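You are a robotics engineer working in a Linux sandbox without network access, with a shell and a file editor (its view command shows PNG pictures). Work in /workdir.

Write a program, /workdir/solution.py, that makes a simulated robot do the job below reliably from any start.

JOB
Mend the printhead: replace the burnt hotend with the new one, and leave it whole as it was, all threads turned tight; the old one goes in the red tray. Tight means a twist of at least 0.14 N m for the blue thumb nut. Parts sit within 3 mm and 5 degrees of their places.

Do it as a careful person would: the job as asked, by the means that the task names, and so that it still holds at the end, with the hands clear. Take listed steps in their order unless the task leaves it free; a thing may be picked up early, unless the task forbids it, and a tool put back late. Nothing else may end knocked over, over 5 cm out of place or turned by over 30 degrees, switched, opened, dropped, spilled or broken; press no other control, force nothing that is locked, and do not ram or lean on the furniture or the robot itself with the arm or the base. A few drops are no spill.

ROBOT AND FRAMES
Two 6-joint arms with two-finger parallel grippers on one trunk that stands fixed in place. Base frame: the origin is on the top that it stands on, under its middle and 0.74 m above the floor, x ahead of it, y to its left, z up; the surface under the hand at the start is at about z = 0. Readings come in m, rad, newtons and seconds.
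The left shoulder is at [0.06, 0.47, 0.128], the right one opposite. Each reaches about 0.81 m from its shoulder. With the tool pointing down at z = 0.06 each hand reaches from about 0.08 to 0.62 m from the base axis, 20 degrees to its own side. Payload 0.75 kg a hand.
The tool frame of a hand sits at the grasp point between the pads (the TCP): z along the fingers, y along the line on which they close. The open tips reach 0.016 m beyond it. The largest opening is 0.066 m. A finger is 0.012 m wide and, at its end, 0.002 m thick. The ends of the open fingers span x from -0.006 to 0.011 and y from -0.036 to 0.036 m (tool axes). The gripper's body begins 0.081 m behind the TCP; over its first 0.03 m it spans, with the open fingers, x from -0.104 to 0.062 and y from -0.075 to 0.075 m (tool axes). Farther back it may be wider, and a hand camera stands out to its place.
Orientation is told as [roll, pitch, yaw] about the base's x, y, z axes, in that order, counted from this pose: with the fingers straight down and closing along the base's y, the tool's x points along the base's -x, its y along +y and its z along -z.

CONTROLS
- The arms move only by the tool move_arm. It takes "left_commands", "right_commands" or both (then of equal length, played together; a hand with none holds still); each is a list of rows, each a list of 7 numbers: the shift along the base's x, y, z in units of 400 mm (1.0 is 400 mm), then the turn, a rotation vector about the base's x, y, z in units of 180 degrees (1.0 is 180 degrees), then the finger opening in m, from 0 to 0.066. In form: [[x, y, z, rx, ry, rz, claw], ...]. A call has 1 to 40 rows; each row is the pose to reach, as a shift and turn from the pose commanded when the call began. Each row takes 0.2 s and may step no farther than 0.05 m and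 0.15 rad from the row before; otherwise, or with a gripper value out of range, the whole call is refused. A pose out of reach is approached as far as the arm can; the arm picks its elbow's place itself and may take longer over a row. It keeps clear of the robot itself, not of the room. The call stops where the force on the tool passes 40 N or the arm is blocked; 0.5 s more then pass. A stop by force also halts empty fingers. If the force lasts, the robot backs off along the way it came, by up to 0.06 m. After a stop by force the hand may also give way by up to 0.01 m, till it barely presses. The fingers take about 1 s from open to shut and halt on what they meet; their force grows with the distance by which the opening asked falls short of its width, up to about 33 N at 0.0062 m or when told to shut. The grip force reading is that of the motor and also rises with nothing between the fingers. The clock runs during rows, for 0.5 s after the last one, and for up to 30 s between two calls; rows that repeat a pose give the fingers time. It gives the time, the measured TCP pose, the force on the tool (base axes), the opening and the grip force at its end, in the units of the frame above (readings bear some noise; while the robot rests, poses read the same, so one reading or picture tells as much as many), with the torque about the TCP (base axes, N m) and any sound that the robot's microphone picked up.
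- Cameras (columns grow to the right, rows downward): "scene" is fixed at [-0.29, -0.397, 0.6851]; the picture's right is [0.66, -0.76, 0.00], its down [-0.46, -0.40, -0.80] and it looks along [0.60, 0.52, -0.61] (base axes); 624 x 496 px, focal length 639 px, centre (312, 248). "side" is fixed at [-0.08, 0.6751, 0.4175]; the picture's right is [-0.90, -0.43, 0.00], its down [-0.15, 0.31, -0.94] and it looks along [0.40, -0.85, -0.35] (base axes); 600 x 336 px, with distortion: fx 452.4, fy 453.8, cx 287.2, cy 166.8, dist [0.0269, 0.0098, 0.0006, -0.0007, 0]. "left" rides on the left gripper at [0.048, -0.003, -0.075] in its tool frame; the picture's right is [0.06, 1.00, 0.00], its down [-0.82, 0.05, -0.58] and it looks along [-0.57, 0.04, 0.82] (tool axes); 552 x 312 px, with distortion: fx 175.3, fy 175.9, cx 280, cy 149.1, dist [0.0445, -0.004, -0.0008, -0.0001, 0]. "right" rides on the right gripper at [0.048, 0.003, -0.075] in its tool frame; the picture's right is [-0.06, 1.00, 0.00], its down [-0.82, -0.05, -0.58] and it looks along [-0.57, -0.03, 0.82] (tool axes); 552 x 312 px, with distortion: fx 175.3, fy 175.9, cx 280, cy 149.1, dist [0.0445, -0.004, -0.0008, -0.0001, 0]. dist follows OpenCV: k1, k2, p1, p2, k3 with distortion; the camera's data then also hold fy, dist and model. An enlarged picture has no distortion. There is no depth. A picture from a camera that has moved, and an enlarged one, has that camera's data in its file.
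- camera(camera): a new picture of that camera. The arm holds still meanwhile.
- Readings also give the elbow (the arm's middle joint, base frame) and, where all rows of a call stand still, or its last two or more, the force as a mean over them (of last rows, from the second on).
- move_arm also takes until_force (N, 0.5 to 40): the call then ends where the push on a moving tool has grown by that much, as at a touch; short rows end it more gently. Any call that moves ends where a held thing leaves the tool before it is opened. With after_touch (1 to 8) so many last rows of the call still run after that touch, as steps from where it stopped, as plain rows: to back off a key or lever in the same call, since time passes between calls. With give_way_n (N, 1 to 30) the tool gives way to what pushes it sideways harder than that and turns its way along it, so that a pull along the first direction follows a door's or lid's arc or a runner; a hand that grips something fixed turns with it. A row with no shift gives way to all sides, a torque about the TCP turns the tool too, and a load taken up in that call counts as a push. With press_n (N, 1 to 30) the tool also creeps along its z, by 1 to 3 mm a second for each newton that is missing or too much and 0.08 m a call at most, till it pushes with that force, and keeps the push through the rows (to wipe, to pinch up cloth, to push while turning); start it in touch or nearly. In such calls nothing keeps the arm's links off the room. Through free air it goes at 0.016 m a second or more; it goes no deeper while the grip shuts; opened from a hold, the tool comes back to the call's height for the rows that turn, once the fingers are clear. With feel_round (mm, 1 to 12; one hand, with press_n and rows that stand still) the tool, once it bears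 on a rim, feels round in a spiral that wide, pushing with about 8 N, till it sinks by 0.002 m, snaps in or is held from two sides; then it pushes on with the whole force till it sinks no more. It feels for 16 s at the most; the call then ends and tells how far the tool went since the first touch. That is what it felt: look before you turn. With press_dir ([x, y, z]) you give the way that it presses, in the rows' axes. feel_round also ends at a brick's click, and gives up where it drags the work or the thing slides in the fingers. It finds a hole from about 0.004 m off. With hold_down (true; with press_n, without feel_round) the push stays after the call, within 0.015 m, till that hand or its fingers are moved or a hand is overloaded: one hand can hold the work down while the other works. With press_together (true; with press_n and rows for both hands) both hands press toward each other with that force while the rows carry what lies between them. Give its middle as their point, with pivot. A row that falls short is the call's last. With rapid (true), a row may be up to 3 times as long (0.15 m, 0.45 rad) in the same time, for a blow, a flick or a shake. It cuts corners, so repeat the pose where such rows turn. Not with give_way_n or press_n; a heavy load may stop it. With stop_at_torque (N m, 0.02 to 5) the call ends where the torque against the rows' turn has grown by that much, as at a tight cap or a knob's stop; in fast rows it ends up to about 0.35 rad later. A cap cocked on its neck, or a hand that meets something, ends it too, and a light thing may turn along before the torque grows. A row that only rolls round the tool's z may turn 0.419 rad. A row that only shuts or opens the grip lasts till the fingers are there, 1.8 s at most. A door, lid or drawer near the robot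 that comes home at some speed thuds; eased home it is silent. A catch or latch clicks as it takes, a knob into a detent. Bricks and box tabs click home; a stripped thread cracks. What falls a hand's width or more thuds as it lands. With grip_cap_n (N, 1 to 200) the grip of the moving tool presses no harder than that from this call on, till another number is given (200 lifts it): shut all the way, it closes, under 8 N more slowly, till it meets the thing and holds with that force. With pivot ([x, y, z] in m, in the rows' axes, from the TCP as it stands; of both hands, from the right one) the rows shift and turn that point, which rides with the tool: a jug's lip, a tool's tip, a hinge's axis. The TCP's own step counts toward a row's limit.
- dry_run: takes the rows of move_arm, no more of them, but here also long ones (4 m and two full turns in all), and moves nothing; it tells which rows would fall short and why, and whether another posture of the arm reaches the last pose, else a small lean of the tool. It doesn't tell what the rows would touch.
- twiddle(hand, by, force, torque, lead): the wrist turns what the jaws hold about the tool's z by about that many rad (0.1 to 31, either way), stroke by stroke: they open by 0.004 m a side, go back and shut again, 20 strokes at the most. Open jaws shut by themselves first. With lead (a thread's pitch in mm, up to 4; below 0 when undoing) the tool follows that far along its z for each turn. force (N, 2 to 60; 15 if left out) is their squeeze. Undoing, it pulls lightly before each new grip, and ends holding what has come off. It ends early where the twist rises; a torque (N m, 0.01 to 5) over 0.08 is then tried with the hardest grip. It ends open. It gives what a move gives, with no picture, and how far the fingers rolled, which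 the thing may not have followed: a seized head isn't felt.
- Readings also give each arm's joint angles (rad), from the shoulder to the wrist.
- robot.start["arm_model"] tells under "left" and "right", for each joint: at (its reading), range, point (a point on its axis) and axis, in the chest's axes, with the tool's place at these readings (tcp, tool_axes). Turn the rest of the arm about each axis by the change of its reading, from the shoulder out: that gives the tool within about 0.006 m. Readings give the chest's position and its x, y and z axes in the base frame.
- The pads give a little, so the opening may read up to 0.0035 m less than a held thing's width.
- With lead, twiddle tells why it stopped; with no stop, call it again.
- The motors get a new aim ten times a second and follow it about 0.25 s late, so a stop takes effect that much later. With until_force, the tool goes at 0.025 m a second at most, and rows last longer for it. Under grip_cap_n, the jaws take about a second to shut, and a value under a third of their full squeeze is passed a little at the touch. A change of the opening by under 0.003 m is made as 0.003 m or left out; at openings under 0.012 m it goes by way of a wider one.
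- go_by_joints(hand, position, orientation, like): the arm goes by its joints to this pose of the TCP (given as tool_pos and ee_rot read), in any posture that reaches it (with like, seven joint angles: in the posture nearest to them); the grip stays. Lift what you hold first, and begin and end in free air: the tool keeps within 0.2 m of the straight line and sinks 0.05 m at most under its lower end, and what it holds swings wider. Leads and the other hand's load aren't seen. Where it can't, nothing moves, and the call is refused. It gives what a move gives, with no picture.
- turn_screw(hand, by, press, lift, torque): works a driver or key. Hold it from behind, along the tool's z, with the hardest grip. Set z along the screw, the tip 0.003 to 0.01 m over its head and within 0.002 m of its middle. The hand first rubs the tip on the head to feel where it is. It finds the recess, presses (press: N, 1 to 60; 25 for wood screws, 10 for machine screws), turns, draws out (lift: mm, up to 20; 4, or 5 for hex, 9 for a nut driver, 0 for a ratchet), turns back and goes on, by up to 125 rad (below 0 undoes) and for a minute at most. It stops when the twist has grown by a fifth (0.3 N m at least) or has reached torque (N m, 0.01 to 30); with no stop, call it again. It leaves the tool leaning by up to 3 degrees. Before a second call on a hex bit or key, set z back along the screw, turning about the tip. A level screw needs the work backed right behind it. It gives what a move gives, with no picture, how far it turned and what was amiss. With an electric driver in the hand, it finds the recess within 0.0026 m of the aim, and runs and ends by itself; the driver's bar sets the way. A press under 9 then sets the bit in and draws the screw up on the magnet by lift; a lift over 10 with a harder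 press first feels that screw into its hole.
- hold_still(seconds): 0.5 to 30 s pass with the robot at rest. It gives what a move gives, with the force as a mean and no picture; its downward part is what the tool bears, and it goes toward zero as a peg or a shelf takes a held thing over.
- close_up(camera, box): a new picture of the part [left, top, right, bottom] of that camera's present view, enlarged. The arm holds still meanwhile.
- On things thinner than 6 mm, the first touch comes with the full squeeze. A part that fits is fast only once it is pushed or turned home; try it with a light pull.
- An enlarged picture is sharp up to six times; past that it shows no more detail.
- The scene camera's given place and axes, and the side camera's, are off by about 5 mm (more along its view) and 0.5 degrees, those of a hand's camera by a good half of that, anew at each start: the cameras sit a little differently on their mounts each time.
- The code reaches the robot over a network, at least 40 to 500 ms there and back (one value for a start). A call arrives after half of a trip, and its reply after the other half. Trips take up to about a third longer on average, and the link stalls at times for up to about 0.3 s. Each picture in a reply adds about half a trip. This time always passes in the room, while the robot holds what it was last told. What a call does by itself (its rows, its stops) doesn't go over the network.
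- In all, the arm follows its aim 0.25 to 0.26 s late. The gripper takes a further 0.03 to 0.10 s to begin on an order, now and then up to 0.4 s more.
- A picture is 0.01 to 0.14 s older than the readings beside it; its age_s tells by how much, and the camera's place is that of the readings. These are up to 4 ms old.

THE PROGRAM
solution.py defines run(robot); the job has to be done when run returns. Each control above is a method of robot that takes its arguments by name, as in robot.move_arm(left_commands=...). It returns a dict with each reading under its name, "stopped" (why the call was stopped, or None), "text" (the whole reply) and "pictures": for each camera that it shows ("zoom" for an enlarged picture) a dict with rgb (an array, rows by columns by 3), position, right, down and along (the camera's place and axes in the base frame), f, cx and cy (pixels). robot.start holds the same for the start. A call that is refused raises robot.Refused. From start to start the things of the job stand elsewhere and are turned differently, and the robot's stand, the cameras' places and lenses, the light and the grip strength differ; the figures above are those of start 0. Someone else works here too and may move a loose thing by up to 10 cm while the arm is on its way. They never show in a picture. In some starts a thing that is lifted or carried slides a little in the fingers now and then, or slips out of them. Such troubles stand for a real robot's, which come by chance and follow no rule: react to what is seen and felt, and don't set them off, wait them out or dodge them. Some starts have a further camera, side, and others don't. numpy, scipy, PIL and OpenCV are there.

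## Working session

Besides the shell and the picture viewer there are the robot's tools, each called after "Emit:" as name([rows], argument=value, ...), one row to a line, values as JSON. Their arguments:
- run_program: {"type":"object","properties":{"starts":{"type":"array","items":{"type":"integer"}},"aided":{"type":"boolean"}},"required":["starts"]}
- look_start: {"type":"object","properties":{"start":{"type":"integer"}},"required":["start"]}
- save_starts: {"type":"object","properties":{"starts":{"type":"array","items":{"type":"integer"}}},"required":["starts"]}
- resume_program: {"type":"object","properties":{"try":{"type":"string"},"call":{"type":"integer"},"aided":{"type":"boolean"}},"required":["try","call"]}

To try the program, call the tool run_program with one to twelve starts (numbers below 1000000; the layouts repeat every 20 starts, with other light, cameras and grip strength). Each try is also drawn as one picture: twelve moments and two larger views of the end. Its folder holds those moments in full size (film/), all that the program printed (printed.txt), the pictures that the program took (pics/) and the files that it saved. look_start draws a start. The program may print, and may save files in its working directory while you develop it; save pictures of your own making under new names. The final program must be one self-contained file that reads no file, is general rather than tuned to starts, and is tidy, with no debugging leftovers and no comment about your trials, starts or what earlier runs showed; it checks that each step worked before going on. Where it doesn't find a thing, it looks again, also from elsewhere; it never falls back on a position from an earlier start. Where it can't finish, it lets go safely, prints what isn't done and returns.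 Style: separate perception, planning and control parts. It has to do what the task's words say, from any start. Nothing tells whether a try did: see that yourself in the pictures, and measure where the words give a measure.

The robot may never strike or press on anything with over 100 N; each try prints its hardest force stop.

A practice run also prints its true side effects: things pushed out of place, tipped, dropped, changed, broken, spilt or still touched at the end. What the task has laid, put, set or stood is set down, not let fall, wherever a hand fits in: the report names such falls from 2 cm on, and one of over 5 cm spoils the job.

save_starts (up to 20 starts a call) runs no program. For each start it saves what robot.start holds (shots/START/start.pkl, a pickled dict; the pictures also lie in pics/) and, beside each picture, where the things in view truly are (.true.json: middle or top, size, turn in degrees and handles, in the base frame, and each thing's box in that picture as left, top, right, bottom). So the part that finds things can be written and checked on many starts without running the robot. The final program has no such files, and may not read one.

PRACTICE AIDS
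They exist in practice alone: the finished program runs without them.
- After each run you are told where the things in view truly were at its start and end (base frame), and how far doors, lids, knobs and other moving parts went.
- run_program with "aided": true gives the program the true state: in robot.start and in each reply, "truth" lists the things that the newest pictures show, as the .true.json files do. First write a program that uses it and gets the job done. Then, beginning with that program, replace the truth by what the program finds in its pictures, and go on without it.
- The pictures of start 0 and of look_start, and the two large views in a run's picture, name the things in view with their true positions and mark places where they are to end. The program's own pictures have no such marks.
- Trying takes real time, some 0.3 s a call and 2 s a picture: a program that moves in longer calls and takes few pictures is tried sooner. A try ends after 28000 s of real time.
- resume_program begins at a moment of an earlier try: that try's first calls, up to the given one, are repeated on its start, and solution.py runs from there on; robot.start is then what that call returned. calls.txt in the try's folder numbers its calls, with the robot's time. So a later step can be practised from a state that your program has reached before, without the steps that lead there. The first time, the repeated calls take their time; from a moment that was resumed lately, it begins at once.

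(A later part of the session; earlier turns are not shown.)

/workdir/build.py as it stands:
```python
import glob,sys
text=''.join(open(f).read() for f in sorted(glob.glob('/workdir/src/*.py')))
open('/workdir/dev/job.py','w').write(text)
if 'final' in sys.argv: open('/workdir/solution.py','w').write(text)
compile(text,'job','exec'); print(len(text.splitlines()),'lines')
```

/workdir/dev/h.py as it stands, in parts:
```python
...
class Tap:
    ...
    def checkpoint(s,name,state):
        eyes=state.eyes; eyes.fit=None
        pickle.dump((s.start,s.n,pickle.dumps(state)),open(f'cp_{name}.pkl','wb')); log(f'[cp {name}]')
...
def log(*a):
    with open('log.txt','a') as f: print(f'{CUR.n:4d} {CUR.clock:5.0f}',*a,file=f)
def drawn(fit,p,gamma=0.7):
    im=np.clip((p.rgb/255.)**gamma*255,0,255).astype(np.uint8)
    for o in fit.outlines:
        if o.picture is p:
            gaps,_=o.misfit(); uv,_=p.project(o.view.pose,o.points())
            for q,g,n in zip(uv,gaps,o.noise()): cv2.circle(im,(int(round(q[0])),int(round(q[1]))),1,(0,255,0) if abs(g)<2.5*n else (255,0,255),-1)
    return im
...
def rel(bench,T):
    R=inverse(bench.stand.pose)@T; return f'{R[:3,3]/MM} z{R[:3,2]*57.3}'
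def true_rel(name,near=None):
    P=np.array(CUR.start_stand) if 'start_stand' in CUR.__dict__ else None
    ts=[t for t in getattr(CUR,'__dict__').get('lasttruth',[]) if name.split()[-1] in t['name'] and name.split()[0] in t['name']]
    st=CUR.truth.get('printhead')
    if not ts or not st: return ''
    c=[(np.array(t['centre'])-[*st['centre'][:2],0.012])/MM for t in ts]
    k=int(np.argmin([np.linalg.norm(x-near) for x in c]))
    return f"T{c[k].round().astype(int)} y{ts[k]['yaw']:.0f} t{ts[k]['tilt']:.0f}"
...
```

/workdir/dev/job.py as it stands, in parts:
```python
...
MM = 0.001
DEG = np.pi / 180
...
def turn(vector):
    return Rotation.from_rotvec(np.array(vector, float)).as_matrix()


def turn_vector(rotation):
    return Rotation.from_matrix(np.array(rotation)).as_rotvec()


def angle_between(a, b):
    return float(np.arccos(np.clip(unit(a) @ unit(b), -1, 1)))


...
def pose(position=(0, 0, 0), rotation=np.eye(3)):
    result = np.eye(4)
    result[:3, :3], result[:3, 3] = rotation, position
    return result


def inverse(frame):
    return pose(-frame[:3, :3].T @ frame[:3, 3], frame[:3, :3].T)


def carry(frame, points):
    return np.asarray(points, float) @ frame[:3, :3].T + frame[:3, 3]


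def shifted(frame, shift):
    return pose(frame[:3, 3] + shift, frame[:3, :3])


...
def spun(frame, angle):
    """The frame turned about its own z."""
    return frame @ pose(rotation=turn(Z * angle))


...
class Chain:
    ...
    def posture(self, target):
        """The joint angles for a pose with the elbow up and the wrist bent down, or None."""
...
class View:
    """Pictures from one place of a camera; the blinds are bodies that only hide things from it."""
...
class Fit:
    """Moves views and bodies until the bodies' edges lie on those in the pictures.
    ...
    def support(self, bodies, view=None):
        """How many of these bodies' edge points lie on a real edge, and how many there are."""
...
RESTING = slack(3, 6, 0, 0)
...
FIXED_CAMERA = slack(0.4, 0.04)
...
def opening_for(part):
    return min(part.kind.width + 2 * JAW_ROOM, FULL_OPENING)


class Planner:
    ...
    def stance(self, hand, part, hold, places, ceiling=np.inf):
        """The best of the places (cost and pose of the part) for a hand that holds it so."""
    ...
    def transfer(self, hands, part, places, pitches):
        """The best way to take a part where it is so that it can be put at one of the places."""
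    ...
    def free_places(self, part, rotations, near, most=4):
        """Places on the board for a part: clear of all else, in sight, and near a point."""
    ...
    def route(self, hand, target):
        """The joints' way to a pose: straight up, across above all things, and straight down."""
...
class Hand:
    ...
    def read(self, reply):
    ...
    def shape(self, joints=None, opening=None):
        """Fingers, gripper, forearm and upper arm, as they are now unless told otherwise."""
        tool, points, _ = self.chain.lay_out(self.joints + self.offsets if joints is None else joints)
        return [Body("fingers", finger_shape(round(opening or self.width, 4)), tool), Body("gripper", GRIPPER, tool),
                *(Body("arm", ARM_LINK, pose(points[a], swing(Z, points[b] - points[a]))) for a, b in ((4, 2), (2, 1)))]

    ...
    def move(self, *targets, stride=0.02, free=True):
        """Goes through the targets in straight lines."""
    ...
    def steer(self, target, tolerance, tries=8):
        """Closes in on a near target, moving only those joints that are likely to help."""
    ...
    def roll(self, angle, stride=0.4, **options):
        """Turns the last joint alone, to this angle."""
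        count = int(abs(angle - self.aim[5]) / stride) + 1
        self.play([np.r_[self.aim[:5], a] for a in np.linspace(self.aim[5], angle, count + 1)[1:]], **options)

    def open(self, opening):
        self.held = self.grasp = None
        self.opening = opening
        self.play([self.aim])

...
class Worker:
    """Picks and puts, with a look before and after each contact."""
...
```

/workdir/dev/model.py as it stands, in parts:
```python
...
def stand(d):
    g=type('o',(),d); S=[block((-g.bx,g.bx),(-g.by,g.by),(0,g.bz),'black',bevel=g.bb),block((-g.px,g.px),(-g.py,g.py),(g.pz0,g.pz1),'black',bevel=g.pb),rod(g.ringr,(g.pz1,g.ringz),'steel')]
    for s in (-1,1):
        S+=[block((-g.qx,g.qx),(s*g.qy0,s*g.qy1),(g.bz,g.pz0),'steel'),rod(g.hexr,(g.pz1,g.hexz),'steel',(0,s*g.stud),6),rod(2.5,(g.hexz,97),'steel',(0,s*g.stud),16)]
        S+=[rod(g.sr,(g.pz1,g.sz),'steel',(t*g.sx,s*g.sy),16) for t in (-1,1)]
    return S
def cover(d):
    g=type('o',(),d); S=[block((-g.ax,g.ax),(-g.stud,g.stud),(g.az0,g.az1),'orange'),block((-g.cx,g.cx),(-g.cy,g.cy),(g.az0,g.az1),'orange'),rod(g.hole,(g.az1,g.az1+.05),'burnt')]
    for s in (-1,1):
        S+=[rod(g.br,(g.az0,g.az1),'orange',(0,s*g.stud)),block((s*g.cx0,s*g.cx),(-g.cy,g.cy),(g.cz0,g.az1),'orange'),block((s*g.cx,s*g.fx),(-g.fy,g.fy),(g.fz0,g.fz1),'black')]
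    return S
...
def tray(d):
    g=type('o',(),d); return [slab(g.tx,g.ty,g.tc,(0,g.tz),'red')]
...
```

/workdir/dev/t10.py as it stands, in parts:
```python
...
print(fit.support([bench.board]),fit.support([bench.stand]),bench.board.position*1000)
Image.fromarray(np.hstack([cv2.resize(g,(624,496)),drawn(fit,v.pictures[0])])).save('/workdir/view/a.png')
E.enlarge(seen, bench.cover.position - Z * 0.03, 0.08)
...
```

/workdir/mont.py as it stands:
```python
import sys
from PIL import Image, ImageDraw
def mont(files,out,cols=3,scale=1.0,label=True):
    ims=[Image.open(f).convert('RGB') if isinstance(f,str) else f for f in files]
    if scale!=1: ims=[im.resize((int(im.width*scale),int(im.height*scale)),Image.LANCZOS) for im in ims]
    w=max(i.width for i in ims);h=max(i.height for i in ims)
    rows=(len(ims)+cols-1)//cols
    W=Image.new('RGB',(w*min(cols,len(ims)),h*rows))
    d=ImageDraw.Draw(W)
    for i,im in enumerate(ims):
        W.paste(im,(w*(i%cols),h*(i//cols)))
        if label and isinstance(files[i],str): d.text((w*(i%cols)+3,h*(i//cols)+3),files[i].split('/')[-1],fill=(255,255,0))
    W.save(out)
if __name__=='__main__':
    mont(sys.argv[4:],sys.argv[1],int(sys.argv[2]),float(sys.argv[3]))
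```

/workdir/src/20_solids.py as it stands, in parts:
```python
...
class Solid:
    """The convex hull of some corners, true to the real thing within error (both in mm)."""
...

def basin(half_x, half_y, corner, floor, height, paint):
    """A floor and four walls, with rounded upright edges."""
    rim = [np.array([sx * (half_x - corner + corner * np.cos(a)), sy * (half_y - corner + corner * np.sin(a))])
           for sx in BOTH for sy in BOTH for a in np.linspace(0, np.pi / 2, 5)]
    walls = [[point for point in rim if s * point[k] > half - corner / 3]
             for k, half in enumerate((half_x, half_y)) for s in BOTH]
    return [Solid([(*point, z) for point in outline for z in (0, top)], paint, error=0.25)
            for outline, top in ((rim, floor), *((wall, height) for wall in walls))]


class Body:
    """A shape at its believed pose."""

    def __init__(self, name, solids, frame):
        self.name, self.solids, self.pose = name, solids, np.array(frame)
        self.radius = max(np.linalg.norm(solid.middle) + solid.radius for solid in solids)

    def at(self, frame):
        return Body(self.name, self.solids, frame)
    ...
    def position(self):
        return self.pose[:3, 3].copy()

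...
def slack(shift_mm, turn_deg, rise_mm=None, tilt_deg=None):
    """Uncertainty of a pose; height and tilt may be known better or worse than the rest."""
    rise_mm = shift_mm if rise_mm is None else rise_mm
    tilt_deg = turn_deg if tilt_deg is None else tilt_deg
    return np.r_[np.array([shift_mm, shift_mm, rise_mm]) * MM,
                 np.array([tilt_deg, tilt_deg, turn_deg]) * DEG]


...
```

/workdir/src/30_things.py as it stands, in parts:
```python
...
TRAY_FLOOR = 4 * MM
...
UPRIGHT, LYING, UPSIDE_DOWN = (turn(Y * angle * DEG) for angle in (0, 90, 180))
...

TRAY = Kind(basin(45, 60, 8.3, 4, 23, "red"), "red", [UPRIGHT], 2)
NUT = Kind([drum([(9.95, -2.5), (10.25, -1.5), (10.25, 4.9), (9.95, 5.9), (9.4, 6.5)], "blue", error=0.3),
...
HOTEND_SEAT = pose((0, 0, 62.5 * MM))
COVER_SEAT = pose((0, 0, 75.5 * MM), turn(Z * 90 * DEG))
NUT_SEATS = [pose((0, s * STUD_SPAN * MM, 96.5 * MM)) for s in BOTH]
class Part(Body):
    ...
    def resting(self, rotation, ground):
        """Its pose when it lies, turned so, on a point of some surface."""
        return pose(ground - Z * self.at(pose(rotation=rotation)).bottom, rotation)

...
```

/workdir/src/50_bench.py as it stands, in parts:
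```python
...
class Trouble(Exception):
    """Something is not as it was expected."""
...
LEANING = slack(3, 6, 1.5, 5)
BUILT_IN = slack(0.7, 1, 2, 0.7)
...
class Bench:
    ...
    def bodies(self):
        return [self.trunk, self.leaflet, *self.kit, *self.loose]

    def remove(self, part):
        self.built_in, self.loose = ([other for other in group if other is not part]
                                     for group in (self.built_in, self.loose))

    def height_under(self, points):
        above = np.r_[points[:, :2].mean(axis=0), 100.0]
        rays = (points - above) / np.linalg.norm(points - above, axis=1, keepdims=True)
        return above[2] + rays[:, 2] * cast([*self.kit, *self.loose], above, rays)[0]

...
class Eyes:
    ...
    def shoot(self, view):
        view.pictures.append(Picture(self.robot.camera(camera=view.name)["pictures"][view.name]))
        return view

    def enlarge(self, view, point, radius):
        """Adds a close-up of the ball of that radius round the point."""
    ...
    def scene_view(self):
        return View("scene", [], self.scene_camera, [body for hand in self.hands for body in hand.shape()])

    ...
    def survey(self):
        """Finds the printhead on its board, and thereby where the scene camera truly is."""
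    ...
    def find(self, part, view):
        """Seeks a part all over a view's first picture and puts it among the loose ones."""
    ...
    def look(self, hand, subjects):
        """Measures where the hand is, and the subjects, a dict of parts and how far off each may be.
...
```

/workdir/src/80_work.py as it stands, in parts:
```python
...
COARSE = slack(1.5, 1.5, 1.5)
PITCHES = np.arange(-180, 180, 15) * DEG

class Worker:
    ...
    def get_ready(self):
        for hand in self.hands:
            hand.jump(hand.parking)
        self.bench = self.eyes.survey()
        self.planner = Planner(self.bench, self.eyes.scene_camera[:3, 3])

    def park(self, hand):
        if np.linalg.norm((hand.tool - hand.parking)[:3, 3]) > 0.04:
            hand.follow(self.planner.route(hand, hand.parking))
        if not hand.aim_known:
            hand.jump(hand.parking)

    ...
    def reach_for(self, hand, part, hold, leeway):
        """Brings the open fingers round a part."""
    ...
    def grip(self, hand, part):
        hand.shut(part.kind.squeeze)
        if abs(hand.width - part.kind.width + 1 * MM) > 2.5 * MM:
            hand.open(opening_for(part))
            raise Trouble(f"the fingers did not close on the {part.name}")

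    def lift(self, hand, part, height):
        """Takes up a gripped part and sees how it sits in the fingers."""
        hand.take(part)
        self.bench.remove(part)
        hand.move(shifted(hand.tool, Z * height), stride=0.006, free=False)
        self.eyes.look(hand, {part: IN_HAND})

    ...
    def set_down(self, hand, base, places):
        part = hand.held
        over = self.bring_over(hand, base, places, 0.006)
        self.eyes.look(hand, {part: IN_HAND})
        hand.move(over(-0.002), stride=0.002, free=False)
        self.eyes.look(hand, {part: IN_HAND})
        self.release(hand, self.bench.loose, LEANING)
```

```bash
cd /workdir/dev; cat ../runs/020_start1/pics/004*.json; echo; cat > off.py <<'E'
from h import *
import json,glob,h,job
def load(png):
    j=json.load(open(png[:-4]+'.json')); j['rgb']=np.array(Image.open(png).convert('RGB')); return j
class Fake:
    Refused=Exception
    def __init__(s,n,run):
        s.start=pickle.load(open(f'/workdir/shots/{n}/start.pkl','rb'))
        s.start['truth']=json.load(open(f'/workdir/shots/{n}/pics/000_scene.true.json'))['things']
        d=f'/workdir/runs/{run}_start{n}/pics/'
        s.pic=load(sorted(glob.glob(d+'*scene.png'))[-1]); s.zooms=[load(f) for f in sorted(glob.glob(d+'*zoom*.png'))]
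    def camera(s,camera): return {'pictures':{'scene':s.pic}}
    def close_up(s,camera,box):
        mid=np.array([box[0]+box[2],box[1]+box[3]])/2; p=s.pic
        def centre(z): k=z['f']/p['f']; return np.array([(z['rgb'].shape[1]/2-z['cx'])/k+p['cx'],(z['rgb'].shape[0]/2-z['cy'])/k+p['cy']])
        return {'pictures':{'zoom':min(s.zooms,key=lambda z:np.linalg.norm(centre(z)-mid))}}
def worker(n,run='020'):
    r=Tap(Fake(n,run)); w=Worker(r)
    for H in w.hands: H.joints=H.chain.posture(H.parking)
    return r,w
FITS=[]
_run=Fit.run
def run(s,r):
    if s not in FITS: FITS.append(s)
    return _run(s,r)
Fit.run=run
E
cat > t11.py <<'E'
from off import *
from mont import mont
ims=[]
for n in map(int,sys.argv[1:]):
    r,w=worker(n); t=time.time(); FITS.clear()
    try: b=w.eyes.survey()
    except Trouble as e: print(n,e,[f.support(f.bodies[1:2]) for f in FITS]); ims.append(drawn(FITS[0],FITS[0].views[0].pictures[-1])); continue
    f=FITS[-1]; print(n,'survey',(b.stand.position-r.truth['printhead']['centre'])[:2]/MM,round(time.time()-t,1),[f.support([x]) for x in (b.board,b.stand,b.cover,*b.nuts)])
    v=w.eyes.shoot(w.eyes.scene_view())
    for p in (b.tray,b.new):
        FITS.clear(); t=time.time(); ok=w.eyes.find(p,v); print('   ',p.name,ok,rel(b,p.pose),true_rel(p.name,np.zeros(3)),round(time.time()-t,1),[f.support(f.bodies[-1:]) for f in FITS])
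        if not ok and FITS: ims.append(drawn(FITS[0],FITS[0].views[0].pictures[-1]))
if ims: mont([Image.fromarray(i) for i in ims],'/workdir/view/a.png',3,0.7)
E
python3 t11.py 1 2 3 6 13 19
```

```text
{"position": [-0.02, 0.4514, 0.7415], "right": [-0.8632, -0.5049, 0.0], "down": [-0.3542, 0.6055, -0.7127], "along": [0.3598, -0.6152, -0.7015], "f": 2539.4, "cx": 534.3, "cy": -200.4, "age_s": 0.034}
1 survey [ 7.4 -0.5] 2.6 [(250, 346), (297, 419), (205, 242), (48, 64), (57, 66)]
    tray False [ 0.2 -4.2  0. ] z[-0.   0.  57.3] T[ -15 -205   12] y-90 t0 0.8 [(87, 246), (86, 247), (86, 247), (87, 246), (86, 247), (65, 245)]
    new hotend True [ -13.  -114.    10.9] z[50.5 27.  -0. ] T[ -13 -114   11] y119 t90 0.6 [(4, 49), (0, 50), (4, 51), (65, 105), (63, 105)]
2 survey [-4.4 -9.7] 2.5 [(324, 450), (345, 426), (185, 225), (55, 69), (48, 67)]
    tray False [ 3.1 10.2  0. ] z[-0.  -0.  57.3] T[ -15 -205   12] y-90 t0 0.6 [(92, 246), (93, 247), (49, 248), (8, 244), (9, 245), (4, 236)]
    new hotend True [-27.2 -92.4  10.9] z[ 14.4 -55.5  -0. ] T[-28 -93  13] y17 t96 0.4 [(100, 128), (97, 128), (101, 128)]
3 survey [ 2.6 -1.6] 2.8 [(291, 420), (368, 429), (164, 231), (51, 65), (58, 64)]
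    tray True [ -14.4 -206.4    0. ] z[ 0.  -0.  57.3] T[ -15 -205   12] y-90 t0 0.6 [(121, 245), (118, 244), (115, 244)]
    new hotend True [-54.6 176.6  10.9] z[49.8 28.4 -0. ] T[-55 177  11] y121 t88 0.4 [(75, 106), (71, 104), (75, 106)]
6 survey [ 0.1 -1.3] 2.8 [(308, 391), (332, 407), (182, 227), (58, 63), (46, 62)]
    tray True [ -13.4 -204.9   -0. ] z[-0.  -0.  57.3] T[ -15 -205   12] y-90 t0 0.5 [(142, 240), (142, 240), (127, 240)]
    new hotend True [-45.1 198.2  10.9] z[-57.1   5.3  -0. ] T[-45 197  13] y-98 t96 0.4 [(61, 84), (61, 84), (59, 82)]
13 survey [5.1 1. ] 2.7 [(335, 452), (315, 434), (182, 224), (58, 67), (44, 66)]
    tray False [ 4.7 -4.   0. ] z[-0.  -0.  57.3] T[ -15 -205   12] y-90 t0 0.5 [(98, 254), (100, 255), (51, 244)]
    new hotend True [-205.6  220.3   -1.1] z[-10.4 -56.3  -0. ] T[-207  211   -1] y-10 t90 0.6 [(0, 46), (0, 47), (0, 49), (27, 37), (15, 32), (27, 37)]
19 survey [ -2.  -10.4] 2.8 [(251, 301), (264, 347), (178, 219), (41, 58), (49, 61)]
    tray False [-5.4 11.8  0. ] z[ 0.   0.  57.3] T[ -15 -205   12] y-90 t0 0.7 [(82, 240), (83, 243), (86, 240), (1, 112), (2, 109)]
    new hotend True [-131.2   47.    -1.1] z[-33.5  46.5   0. ] T[-131   47   -1] y36 t90 0.7 [(2, 48), (6, 46), (3, 46), (66, 75), (67, 75), (64, 76)]
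```

View /workdir/view/a.png

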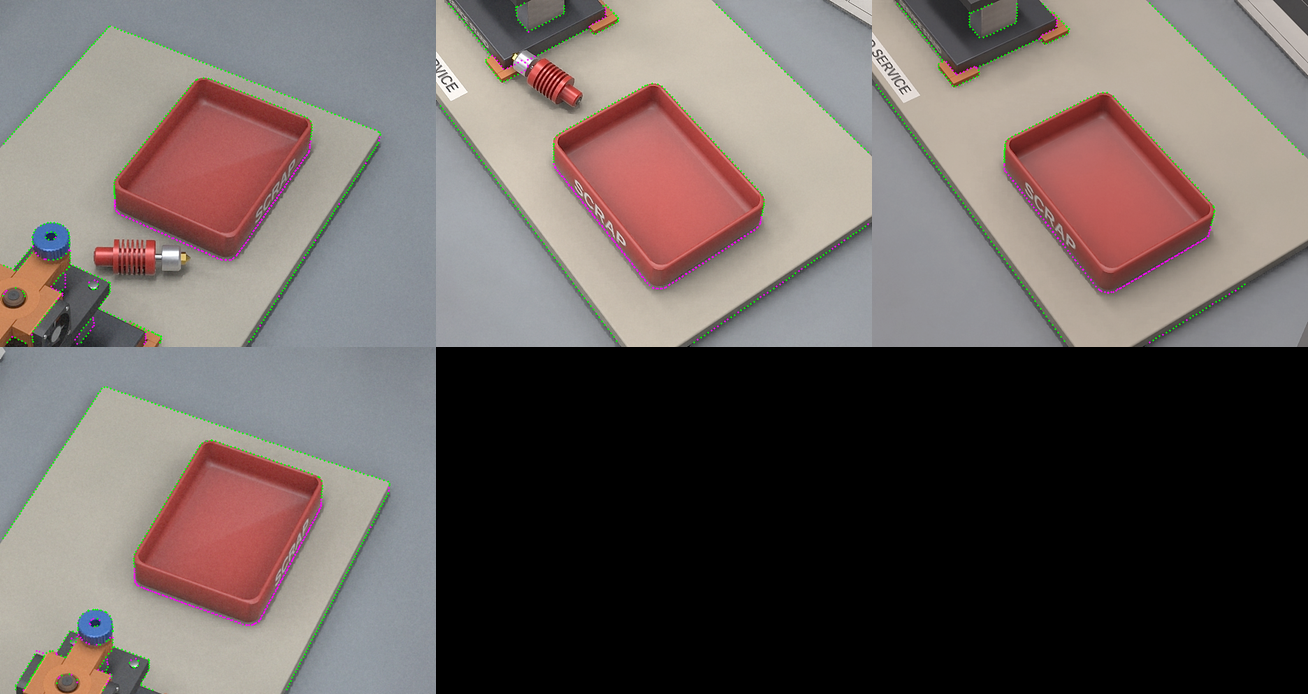

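```bash
cd /workdir; python3 - <<'E'
s=open('src/20_solids.py').read()
a=s.index('def basin('); b=s.index('class Body:')
s=s[:a]+'''def basin(half_x, half_y, corner, floor, height, taper, paint):
    """A floor and four walls with rounded upright edges, narrower by taper at the foot."""
    rim = [np.array([sx * (half_x - corner + corner * np.cos(a)), sy * (half_y - corner + corner * np.sin(a))])
           for sx in BOTH for sy in BOTH for a in np.linspace(0, np.pi / 2, 5)]
    walls = [[point for point in rim if s * point[k] > half - corner / 3]
             for k, half in enumerate((half_x, half_y)) for s in BOTH]
    foot = 1 - taper / np.array([half_x, half_y])
    return [Solid([*((*point * foot, 0) for point in outline), *((*point, top) for point in outline)], paint, 0.35)
            for outline, top in ((rim, floor), *((wall, height) for wall in walls))]


'''+s[b:]
open('src/20_solids.py','w').write(s)
s=open('src/30_things.py').read()
s=s.replace('basin(45, 60, 8.3, 4, 23, "red")','basin(45, 60, 8.3, 4, 23, 1.5, "red")')
open('src/30_things.py','w').write(s)
E
python3 build.py; cd dev; cat > t12.py <<'E'
from off import *
D=[]
for n in (1,2,3,13,19):
    r,w=worker(n); b=w.eyes.survey(); v=w.eyes.enlarge(w.eyes.scene_view(),b.stand.position+[-.015,-.205,0],0.1); D.append((b,v))
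for hx,hy in ((45,60),(44.5,59.5)):
  for H in (23,24):
    for tp in (0,1,2,3):
        out=[]
        for b,v in D:
            t=Body('t',basin(hx,hy,8.3,4,H,tp,'red'),b.stand.pose@pose([-.015,-.205,0])); V=View('scene',v.pictures,v.pose)
            f=Fit([V],[*b.bodies,t],{V:FIXED_CAMERA,t:RESTING}).run([0.004,0.002]); g,n=f.support([t]); out.append([g/n*100,*(carry(inverse(b.stand.pose),t.position)[:2]/MM-[-15,-205])])
        out=np.array(out); print(hx,H,tp,out[:,0],np.abs(out[:,1:]).mean(0))
E
python3 t12.py
```

```text
1357 lines
45 23 0 [35.4 37.4 40.4 38.6 34.2] [0.2 0.1]
45 23 1 [36.2 56.5 85.  51.8 47.2] [0.2 0.2]
45 23 2 [45.2 64.1 80.8 60.9 62.5] [0.2 0.1]
45 23 3 [49.1 64.6 81.5 62.7 68.1] [0.2 0.2]
45 24 0 [34.4 37.3 39.1 37.9 34. ] [0.5 0.9]
45 24 1 [36.4 55.  40.3 46.7 36.6] [0.5 0.9]
45 24 2 [44.7 62.  78.9 62.4 69.7] [0.5 0.7]
45 24 3 [50.3 62.7 80.2 59.  55.5] [0.5 0.9]
44.5 23 0 [35.7 51.8 83.5 49.2 59. ] [0.6 0.6]
44.5 23 1 [34.3 49.4 78.4 41.7 50.9] [0.4 0.4]
44.5 23 2 [40.2 49.7 75.2 49.  63.5] [0.5 0.3]
44.5 23 3 [46.6 50.6 52.5 48.1 47.5] [0.5 0.4]
44.5 24 0 [35.  51.8 52.7 50.  35.7] [0.2 0.4]
44.5 24 1 [34.2 49.6 75.1 45.1 59.1] [0.2 0.4]
44.5 24 2 [41.2 60.3 79.2 59.  63.2] [0.2 0.4]
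44.5 24 3 [49.1 60.1 80.1 56.1 55.9] [0.2 0.4]
```

```bash
cd /workdir; sed -i 's/paint, 0.35)$/paint, 0.8)/' src/20_solids.py; sed -i 's/4, 23, 1.5, "red"/4, 23, 2, "red"/' src/30_things.py
cat >> src/80_work.py <<'E'

    def pick(self, part, places, pitches=PITCHES, clearance=0.02):
        """Takes a part up in a way that suits one of the places; tells the hand."""
        plan = self.planner.transfer(self.hands, part, places, pitches)
        if plan.hand is None:
            return None
        part.pose = plan.frame
        self.reach_for(plan.hand, part, plan.hold, BUILT_IN if part in self.bench.built_in else LEANING)
        self.grip(plan.hand, part)
        self.lift(plan.hand, part, clearance)
        return plan.hand

    def centre_on(self, hand, nut):
        """Sets the open fingers round a nut on its stud, whatever the wrist's roll."""
        def target():
            tool = pose(nut.position, self.bench.stand.pose[:3, :3]) @ inverse(nut.hold(0))
            twist = turn_vector(hand.tool[:3, :3] @ tool[:3, :3].T)[2]
            return pose(nut.position, turn(Z * twist) @ self.bench.stand.pose[:3, :3]) @ inverse(nut.hold(0))

        self.eyes.look(hand, {nut: BUILT_IN})
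        hand.steer(target(), slack(1, 1, 1.3))

    def reach_for_nut(self, nut, roll):
        """Brings the better placed hand round a nut on its stud, with the wrist at that roll."""
        hold = nut.hold(0)
        hand = self.planner.transfer(self.hands, nut, [(0, nut.pose)], [0]).hand
        if hand is None:
            raise Trouble("neither hand reaches the thumb nut")
        frame = pose(nut.position, self.bench.stand.pose[:3, :3])
        nut.pose = spun(frame, hand.chain.posture(frame @ inverse(hold))[5] - 0.9 * roll)
        self.reach_for(hand, nut, hold, BUILT_IN)
        hand.roll(roll)
        return hand

    def unscrew(self, nut):
        """Turns a nut off its stud, stroke by stroke, and takes it up; tells the hand."""
        hand = self.reach_for_nut(nut, FULL_ROLL)
        for _ in range(14):
            self.centre_on(hand, nut)
            height = self.bench.rise(nut)
            self.grip(hand, nut)
            hand.roll(-FULL_ROLL)
            if height > 3.3 * MM and self.comes_off(hand, nut):
                self.lift(hand, nut, 0.015)
                return hand
            hand.open(opening_for(nut))
            hand.roll(FULL_ROLL)
        raise Trouble("the thumb nut does not come off")

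    def comes_off(self, hand, nut):
        """Pulls lightly at a gripped nut, and sees whether it follows."""
        self.eyes.look(hand, {nut: BUILT_IN})
        before, start = self.bench.rise(nut), hand.tool
        if before < 4.3 * MM:
            return False
        hand.move(shifted(start, Z * 3 * MM), free=False)
        self.eyes.look(hand, {nut: BUILT_IN})
        if self.bench.rise(nut) > before + 1.2 * MM:
            return True
        hand.move(start, free=False)
        return False
E
python3 - <<'E'
s=open('/workdir/src/80_work.py').read()
s=s.replace("PITCHES = np","FULL_ROLL = 2.95\nPITCHES = np")
open('/workdir/src/80_work.py','w').write(s)
s=open('/workdir/src/50_bench.py').read()
s=s.replace('''    def height_under(''','''    def seat(self, part):
        """Where a part belongs; for a nut, that is the nearer stud."""
        seats = NUT_SEATS if part in self.nuts else [COVER_SEAT if part is self.cover else HOTEND_SEAT]
        return min((self.stand.pose @ seat for seat in seats), key=lambda seat: np.linalg.norm(seat[:3, 3] - part.position))

    def rise(self, part):
        return part.position[2] - self.seat(part)[2, 3]

    def height_under(''')
open('/workdir/src/50_bench.py','w').write(s)
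E
python3 build.py
cat > solution.py <<'E'
import sys; sys.path.insert(0,'/workdir/dev')
from h import *
@guarded
def run(robot):
    robot=Tap(robot); w=Worker(robot)
    w.get_ready(); b=w.bench
    v=w.eyes.shoot(w.eyes.scene_view())
    for p in (b.tray,b.new): log(p.name,w.eyes.find(p,v),rel(b,p.pose),true_rel(p.name,np.zeros(3)))
    for k,nut in enumerate(b.nuts):
        H=w.unscrew(nut)
        w.set_down(H,b.board,w.planner.free_places(nut,[UPRIGHT],nut.position))
        robot.checkpoint(f'nut{k}',w)
    pl=w.planner.free_places(b.cover,[UPRIGHT,turn(Z*90*DEG)],b.cover.position)
    H=w.pick(b.cover,pl,clearance=0.045); w.set_down(H,b.board,pl)
    robot.checkpoint('cover',w)
    pl=[(0,b.burnt.resting(turn(Z*a*DEG)@LYING,b.tray.position+Z*TRAY_FLOOR)) for a in range(0,360,30)]
    H=w.pick(b.burnt,pl,clearance=0.04); w.set_down(H,b.tray,pl)
    w.park(H); w.eyes.enlarge(w.eyes.scene_view(),b.stand.position+Z*0.05,0.05)
    robot.checkpoint('burnt',w)
E
cd dev; cat > t13.py <<'E'
from off import *
for n in map(int,sys.argv[1:]):
    r,w=worker(n); b=w.bench=w.eyes.survey(); P=w.planner=Planner(b,w.eyes.scene_camera[:3,3])
    v=w.eyes.shoot(w.eyes.scene_view())
    for p in (b.tray,b.new): assert w.eyes.find(p,v)
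    def show(tag,part,pl,pitches=PITCHES):
        t=time.time(); T=P.transfer(w.hands,part,pl,pitches)
        if T.hand is None: print(n,tag,'NONE',round(time.time()-t,1)); return
        S=P.stance(T.hand,part,T.hold,pl); t1=time.time()-t
        a,c=T.frame@inverse(T.hold),S.frame@inverse(T.hold); H=T.hand; H.opening=opening_for(part); t=time.time()
        q=H.joints; r1=P.route(H,shifted(a,Z*.045)); H.joints=H.chain.posture(shifted(a,Z*.04)); part.pose=T.frame; b.remove(part); H.held,H.grasp=part,T.hold
        r2=P.route(H,shifted(c,Z*.03)); H.joints=q; H.held=None; part.pose=S.frame; b.loose.append(part)
        print(n,tag,H.side,'cost %.1f'%T.cost,'lean %.0f %.0f'%(angle_between(a[:3,2],-Z)/DEG,angle_between(c[:3,2],-Z)/DEG),c[:3,2],rel(b,S.frame),len(r1),len(r2),round(t1,1),round(time.time()-t,1))
    for nut in b.nuts: show('nut',nut,P.free_places(nut,[UPRIGHT],nut.position),[0])
    show('cover',b.cover,P.free_places(b.cover,[UPRIGHT,turn(Z*90*DEG)],b.cover.position))
    show('burnt',b.burnt,[(0,b.burnt.resting(turn(Z*a*DEG)@LYING,b.tray.position+Z*TRAY_FLOOR)) for a in range(0,360,30)])
    show('new',b.new,[(0,b.stand.pose@HOTEND_SEAT)])
E
python3 t13.py 1 2 3 6 13 19
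```

```text
1427 lines
1 nut left cost 4.7 lean 0 0 [-0. -0. -1.] [  5.1 111.9   6.6] z[-0.   0.  57.3] 19 12 2.0 0.1
1 nut left cost 3.0 lean 0 0 [-0. -0. -1.] [-42.9 111.9   6.6] z[-0.   0.  57.3] 15 11 2.3 0.1
1 cover left cost 3.5 lean 15 15 [ 0.   0.3 -1. ] [ 54.5 161.2  14.5] z[-0.   0.  57.3] 18 37 0.3 0.2
1 burnt right cost 5.0 lean 45 45 [-0.   0.7 -0.7] [ -15.3 -204.9   14.9] z[  0.  -57.3   0. ] 24 39 1.9 0.2
1 new NONE 0.0
2 nut left cost 3.0 lean 0 0 [-0.  0. -1.] [  4.8 112.    6.6] z[-0.  -0.  57.3] 19 12 2.2 0.1
2 nut left cost 2.1 lean 0 0 [-0.  0. -1.] [-43.2 111.9   6.6] z[-0.  -0.  57.3] 19 9 2.0 0.1
2 cover left cost 2.3 lean 0 0 [-0.  0. -1.] [ 54.1 161.4  14.5] z[-0.  -0.  57.3] 18 14 0.2 0.1
2 burnt right cost 5.8 lean 45 45 [-0.7 -0.  -0.7] [ -14.9 -205.4   14.9] z[57.3  0.1  0. ] 20 54 2.5 0.2
2 new right cost 7.3 lean 30 60 [-0.2  0.8 -0.5] [ 0.   0.  62.5] z[ 0.   0.  57.3] 21 39 0.4 0.2
3 nut right cost 2.1 lean 0 0 [ 0. -0. -1.] [   5.  -104.2    6.6] z[-0.   0.  57.3] 17 9 2.1 0.1
3 nut left cost 3.6 lean 0 0 [ 0. -0. -1.] [ 89.  135.8   6.6] z[-0.   0.  57.3] 33 11 2.0 0.1
3 cover left cost 4.6 lean 15 15 [ 0.   0.3 -1. ] [ 42.4 233.2  14.5] z[-0.   0.  57.3] 21 37 0.3 0.2
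3 burnt right cost 5.0 lean 45 45 [-0.   0.7 -0.7] [ -15.4 -205.    14.9] z[  0.1 -57.3  -0. ] 26 39 2.4 0.2
3 new NONE 0.1
6 nut right cost 3.3 lean 0 0 [-0. -0. -1.] [ -43.1 -104.     6.6] z[-0.  -0.  57.3] 19 14 2.3 0.1
6 nut left cost 2.8 lean 0 0 [-0. -0. -1.] [ 77.  111.9   6.6] z[-0.  -0.  57.3] 17 28 1.3 0.1
6 cover left cost 3.7 lean 15 15 [ 0.3 -0.  -1. ] [ 54.3 173.3  14.5] z[-0.  -0.  57.3] 18 51 0.3 0.2
6 burnt right cost 5.0 lean 60 30 [-0.5 -0.  -0.9] [ -15.2 -205.1   14.9] z[57.3  0.   0. ] 34 69 2.4 0.3
6 new left cost 5.0 lean 45 45 [-0.2 -0.7 -0.7] [ 0.   0.  62.5] z[ 0.   0.  57.3] 37 64 0.7 0.3
13 nut right cost 2.7 lean 0 0 [ 0. -0. -1.] [   5.3 -104.     6.6] z[-0.  -0.  57.3] 20 9 2.4 0.1
13 nut left cost 2.0 lean 0 0 [ 0. -0. -1.] [ -7.1 112.    6.6] z[-0.  -0.  57.3] 19 33 2.2 0.2
13 cover left cost 2.5 lean 15 15 [-0.  -0.3 -1. ] [ 54.2 149.4  14.5] z[-0.  -0.  57.3] 18 13 0.3 0.1
13 burnt right cost 5.8 lean 45 45 [-0.7 -0.  -0.7] [ -14.8 -205.3   14.9] z[57.3  0.2  0. ] 20 55 2.7 0.3
13 new NONE 0.1
19 nut right cost 4.0 lean 0 0 [ 0. -0. -1.] [   5.1 -104.2    6.6] z[ 0.   0.  57.3] 21 9 3.3 0.1
19 nut left cost 3.3 lean 0 0 [ 0. -0. -1.] [  5.3 111.8   6.6] z[ 0.   0.  57.3] 17 11 2.9 0.1
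19 cover left cost 3.6 lean 0 0 [ 0. -0. -1.] [ 54.7 161.1  14.5] z[ 0.   0.  57.3] 18 14 0.4 0.1
19 burnt right cost 5.1 lean 45 45 [-0.   0.7 -0.7] [ -15.2 -205.1   14.9] z[  0.2 -57.3   0. ] 25 39 2.6 0.2
19 new left cost 6.3 lean 45 45 [-0.2 -0.7 -0.7] [ 0.  -0.  62.5] z[-0.   0.  57.3] 25 39 0.8 0.2
```

Emit:
run_program(starts=[6,2,19], aided=true)

```text
start 6: the program ran to its end; ended at 142 s after 123 calls; force stops 0; side effects: none; picture: runs/021_start6/film.png
truly, at the start (base frame, m): new hotend middle [0.24, 0.217, 0.025], turned -98.0 degrees; orange fan cover middle [0.285, 0.02, 0.087], turned -90.0 degrees; blue thumb nut middle [0.285, 0.058, 0.108], turned -90.0 degrees; blue thumb nut middle [0.285, -0.018, 0.108], turned -90.0 degrees; burnt hotend middle [0.285, 0.02, 0.074], turned -90.0 degrees; head scrap top [0.27, -0.185, 0.016], turned -90.0 degrees; red tray middle [0.27, -0.185, 0.024], turned -90.0 degrees; printhead middle [0.285, 0.02, 0.06], turned -90.0 degrees; printhead kit board middle [0.3, 0.02, 0.019], turned -90.0 degrees; leaflet middle [0.576, -0.108, 0.133], turned -99.0 degrees; blue cloth middle [0.314, 0.465, 0.023], its own corners [[0.237, 0.488, 0.001], [0.244, 0.376, 0.007], [0.391, 0.499, 0.001], [0.298, 0.526, 0.018]], 21% lying open
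truly, at the end (base frame, m): new hotend middle [0.24, 0.217, 0.025], turned -98.0 degrees; orange fan cover middle [0.284, 0.019, 0.088], turned -90.0 degrees; blue thumb nut middle [0.284, 0.057, 0.108], turned -90.0 degrees; blue thumb nut middle [0.229, -0.085, 0.019], turned -125.0 degrees; burnt hotend middle [0.284, 0.019, 0.074], turned -90.0 degrees; head scrap top [0.27, -0.185, 0.016], turned -90.0 degrees; red tray middle [0.27, -0.185, 0.024], turned -90.0 degrees; printhead middle [0.284, 0.019, 0.06], turned -90.0 degrees; printhead kit board middle [0.3, 0.02, 0.019], turned -90.0 degrees; blue cloth middle [0.314, 0.465, 0.023], its own corners [[0.237, 0.488, 0.001], [0.244, 0.376, 0.007], [0.391, 0.499, 0.001], [0.298, 0.526, 0.018]], 21% lying open; leaflet middle [0.576, -0.108, 0.133], turned -99.0 degrees
", line 10, in run
    H=w.unscrew(nut)
  File "/workdir/dev/job.py", line 1403, in unscrew
    hand = self.reach_for_nut(nut, FULL_ROLL)
  File "/workdir/dev/job.py", line 1394, in reach_for_nut
    raise Trouble("neither hand reaches the thumb nut")
job.Trouble: neither hand reaches the thumb nut

start 2: the program ran to its end; ended at 41 s after 26 calls; force stops 0; side effects: head nut1 is still touched; picture: runs/021_start2/film.png
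truly, at the start (base frame, m): new hotend middle [0.207, -0.023, 0.025], turned 17.0 degrees; orange fan cover middle [0.235, 0.07, 0.087], turned -90.0 degrees; blue thumb nut middle [0.235, 0.108, 0.108], turned -90.0 degrees; blue thumb nut middle [0.235, 0.032, 0.108], turned -90.0 degrees; burnt hotend middle [0.235, 0.07, 0.074], turned -90.0 degrees; head scrap top [0.22, -0.135, 0.016], turned -90.0 degrees; printhead middle [0.235, 0.07, 0.06], turned -90.0 degrees; printhead kit board middle [0.25, 0.07, 0.019], turned -90.0 degrees; leaflet middle [0.52, 0.005, 0.133], turned -77.0 degrees; red tray middle [0.22, -0.135, 0.024], turned -90.0 degrees; blue cloth middle [0.264, 0.515, 0.023], its own corners [[0.187, 0.538, 0.001], [0.194, 0.426, 0.007], [0.341, 0.549, 0.001], [0.248, 0.576, 0.018]], 21% lying open
truly, at the end (base frame, m): new hotend middle [0.207, -0.023, 0.024], turned 18.0 degrees; orange fan cover middle [0.235, 0.07, 0.087], turned -90.0 degrees; blue thumb nut middle [0.235, 0.108, 0.108], turned -90.0 degrees; blue thumb nut middle [0.235, 0.032, 0.108], turned -100.0 degrees; burnt hotend middle [0.235, 0.07, 0.074], turned -90.0 degrees; head scrap top [0.22, -0.135, 0.016], turned -90.0 degrees; printhead middle [0.235, 0.07, 0.06], turned -90.0 degrees; printhead kit board middle [0.25, 0.07, 0.019], turned -90.0 degrees; red tray middle [0.22, -0.135, 0.024], turned -90.0 degrees; leaflet middle [0.52, 0.005, 0.133], turned -77.0 degrees
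^^^^^^^^^^^^^^^^^^^^^^^^^^^^^^^^^^^^^^^^
  File "/workdir/dev/job.py", line 1196, in play
    raise Trouble(f"the arm stopped: {reply['stopped'] or 'out of reach'}")
job.Trouble: the arm stopped: stopped in row 13 (left hand): the held thing left the tool; the commanded pose is now the measured one

start 19: the program ran to its end; ended at 36 s after 29 calls; force stops 0; side effects: head nut1 is still touched; picture: runs/021_start19/film.png
truly, at the start (base frame, m): new hotend middle [0.104, 0.117, 0.011], turned 36.0 degrees; orange fan cover middle [0.235, 0.07, 0.087], turned -90.0 degrees; blue thumb nut middle [0.235, 0.108, 0.108], turned -90.0 degrees; blue thumb nut middle [0.235, 0.032, 0.108], turned -90.0 degrees; burnt hotend middle [0.235, 0.07, 0.074], turned -90.0 degrees; head scrap top [0.22, -0.135, 0.016], turned -90.0 degrees; printhead middle [0.235, 0.07, 0.06], turned -90.0 degrees; red tray middle [0.22, -0.135, 0.024], turned -90.0 degrees; printhead kit board middle [0.25, 0.07, 0.019], turned -90.0 degrees; leaflet middle [0.541, -0.027, 0.133], turned -91.0 degrees; blue cloth middle [0.264, 0.515, 0.023], its own corners [[0.187, 0.538, 0.001], [0.194, 0.426, 0.007], [0.341, 0.549, 0.001], [0.248, 0.576, 0.018]], 21% lying open
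truly, at the end (base frame, m): new hotend middle [0.104, 0.117, 0.011], turned 36.0 degrees; orange fan cover middle [0.234, 0.077, 0.093], turned -91.0 degrees; blue thumb nut middle [0.234, 0.116, 0.111], turned -91.0 degrees; blue thumb nut middle [0.233, 0.041, 0.118], turned -99.0 degrees; burnt hotend middle [0.234, 0.075, 0.08], turned -91.0 degrees; head scrap top [0.22, -0.135, 0.016], turned -90.0 degrees; printhead middle [0.234, 0.074, 0.066], turned -91.0 degrees; printhead kit board middle [0.25, 0.07, 0.019], turned -90.0 degrees; red tray middle [0.22, -0.135, 0.024], turned -90.0 degrees; leaflet middle [0.541, -0.027, 0.133], turned -91.0 degrees
^^^^^^^^^^^^^^^^^^^^^^^^^^^^^^^^^^^^^^^^^
  File "/workdir/dev/job.py", line 1196, in play
    raise Trouble(f"the arm stopped: {reply['stopped'] or 'out of reach'}")
job.Trouble: the arm stopped: stopped in row 9 (left hand): the held thing left the tool; the commanded pose is now the measured one
```

```bash
cd /workdir; cut -c1-210 runs/021_start6/log.txt | tail -n 70; for s in 2 19; do tail -n 4 runs/021_start$s/log.txt | cut -c1-200; done
```

```text
   6     4 tray True [ -15.2 -205.1   -0. ] z[-0.  -0.  57.3] T[ -15 -205   12] y-90 t0
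   7     4 new hotend True [-45.  198.1  10.9] z[-57.    5.8  -0. ] T[-45 197  13] y-98 t96
  10    14 look r bench (85, 111) corr 8.4 w45.0 cpu 0.5
  14    19 look r bench (294, 312) corr 1.7 | thumb nut [(92, 124), (62, 67)] at [ -0.  -38.1  96.9] z[-0.   0.  57.3] T[  0 -38  96] y-90 t0 tool [ 4.6 -1.9 57.1] w34.0 cpu 0.7
  18    22 look r bench (249, 265) corr 0.7 | thumb nut [(84, 134), (20, 21)] at [  0.  -38.3  96.8] z[-0.   0.  57.3] T[  0 -38  96] y-90 t0 tool [ 1.7 -3.  21.5] w34.0 cpu 0.4
  25    27 look r bench (250, 253) corr 0.4 | thumb nut [(82, 135), (37, 38)] at [ -0.1 -38.4  96.7] z[-0.   0.1 57.3] T[  0 -38  96] y-90 t0 tool [ 1.9 -1.1 16.2] w34.0 cpu 0.4
  34    40 look r bench (245, 261) corr 0.4 | thumb nut [(82, 136), (31, 34)] at [ -0.1 -38.4  97.5] z[-0.   0.1 57.3] T[  0 -38  97] y-117 t0 tool [ 2.3  1.5 13.5] w33.6 cpu 0.5
  43    52 look r bench (247, 262) corr 0.3 | thumb nut [(88, 131), (23, 25)] at [ -0.1 -38.4  98.5] z[-0.   0.1 57.3] T[  0 -38  98] y-140 t0 tool [ 3.5  1.6 12.1] w33.6 cpu 0.5
  53    67 look r bench (254, 264) corr 0.3 | thumb nut [(87, 132), (32, 35)] at [ -0.2 -38.4  99.4] z[-0.   0.2 57.3] T[  0 -38  99] y-165 t0 tool [ 3.1  0.9 14. ] w34.4 cpu 0.5
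  60    77 look r bench (252, 258) corr 0.2 | thumb nut [(91, 133), (31, 34)] at [ -0.1 -38.4 100.4] z[-0.   0.2 57.3] T[  0 -38 100] y173 t0 tool [ 2.7  0.9 14.1] w33.6 cpu 0.4
  65    83 look r bench (206, 216) corr 0.2 | thumb nut [(57, 94), (37, 38)] at [ -0.2 -38.4 101.1] z[-0.   0.3 57.3] T[  0 -38 101] y145 t0 tool [ 1.8 -0.1 14.7] w19.6 cpu 0.5
  69    85 look r bench (205, 215) corr 0.0 | thumb nut [(57, 95), (35, 38)] at [ -0.2 -38.3 101.2] z[-0.   0.3 57.3] T[  0 -38 101] y145 t0 tool [ 1.8 -0.1 14.7] w19.6 cpu 0.5
  75    92 look r bench (250, 261) corr 0.2 | thumb nut [(84, 129), (33, 36)] at [ -0.1 -38.4 101.2] z[-0.   0.4 57.3] T[  0 -38 101] y145 t0 tool [ 2.5  1.  13.9] w34.6 cpu 0.4
  80    98 look r bench (204, 215) corr 0.3 | thumb nut [(53, 94), (32, 38)] at [ -0.2 -38.4 102.2] z[-0.1  0.4 57.3] T[  0 -38 102] y123 t0 tool [ 2.3 -0.  14.5] w19.8 cpu 0.5
  84   100 look r bench (207, 217) corr 0.1 | thumb nut [(55, 94), (35, 38)] at [ -0.2 -38.3 102.2] z[-0.1  0.5 57.3] T[  0 -38 102] y123 t0 tool [ 2.3 -0.1 14.5] w19.8 cpu 0.5
  90   107 look r bench (252, 263) corr 0.4 | thumb nut [(84, 133), (26, 35)] at [ -0.2 -38.4 102.2] z[-0.1  0.5 57.3] T[  0 -38 102] y124 t0 tool [ 2.6  1.4 14.9] w33.6 cpu 0.4
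  97   115 look r bench (203, 222) corr 0.6 | thumb nut [(56, 93), (30, 37)] at [ -0.1 -38.1 103.1] z[-0.1  0.6 57.3] T[  1 -37 103] y100 t0 tool [ 3.7 -0.  15.2] w19.6 cpu 0.5
 101   117 look r bench (218, 228) corr 0.2 | thumb nut [(44, 92), (27, 35)] at [ -0.4 -38.9 105.6] z[-0.2  0.5 57.3] T[  0 -39 106] y100 t1 tool [ 4.1 -0.1 15.6] w19.6 cpu 0.4
 105   119 look r bench (211, 241) corr 0.4 | thumb nut [(42, 93), (34, 39)] at [ -1.  -40.2 120. ] z[-1.2  1.2 57.3] T[ -1 -40 120] y100 t1 tool [ 3.9  0.  14.8] w19.6 cpu 0.6
 110   132 look r bench (180, 207) corr 3.8 | thumb nut [(71, 93), (29, 34)] at [ -54.2 -101.2   38. ] z[-1.6 -0.1 57.3] T[ -54 -101   38] y-126 t2 tool [ 4.3 -0.  15.1] w19.6 cpu 0.6
 114   135 look r bench (136, 159) corr 0.6 | thumb nut [(77, 90), (34, 39)] at [ -55.1 -102.    14.2] z[-1.4 -0.4 57.3] T[ -55 -101   14] y-126 t1 tool [ 4.3 -0.  15. ] w19.6 cpu 0.3
 118   137 look r bench (87, 115) corr 0.3 | thumb nut [(60, 91), (34, 41)] at [ -54.7 -103.8    6.3] z[-0.4 -0.1 57.3] T[ -54 -103    7] y-125 t3 tool [ 4.1  0.1 15.1] w19.6 cpu 0.3
 123   141 look r bench (174, 185) corr 0.8 | thumb nut [(91, 128), (60, 68)] at [ -55.  -104.     6.1] z[-1.1 -1.4 57.3] T[ -55 -104    7] y-125 t0 tool [ 2.3  2.  48. ] w33.4 cpu 0.4
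 123   141 [cp nut0]
 123   141 Traceback (most recent call last):
  File "/workdir/dev/h.py", line 71, in run
    try: main(robot)
         ~~~~^^^^^^^
  File "solution.py", line 10, in run
    H=w.unscrew(nut)
  File "/workdir/dev/job.py", line 1403, in unscrew
    hand = self.reach_for_nut(nut, FULL_ROLL)
  File "/workdir/dev/job.py", line 1394, in reach_for_nut
    raise Trouble("neither hand reaches the thumb nut")
job.Trouble: neither hand reaches the thumb nut

  File "/workdir/dev/job.py", line 1196, in play
    raise Trouble(f"the arm stopped: {reply['stopped'] or 'out of reach'}")
job.Trouble: the arm stopped: stopped in row 13 (left hand): the held thing left the tool; the commanded pose is now the measured one

  File "/workdir/dev/job.py", line 1196, in play
    raise Trouble(f"the arm stopped: {reply['stopped'] or 'out of reach'}")
job.Trouble: the arm stopped: stopped in row 9 (left hand): the held thing left the tool; the commanded pose is now the measured one
```

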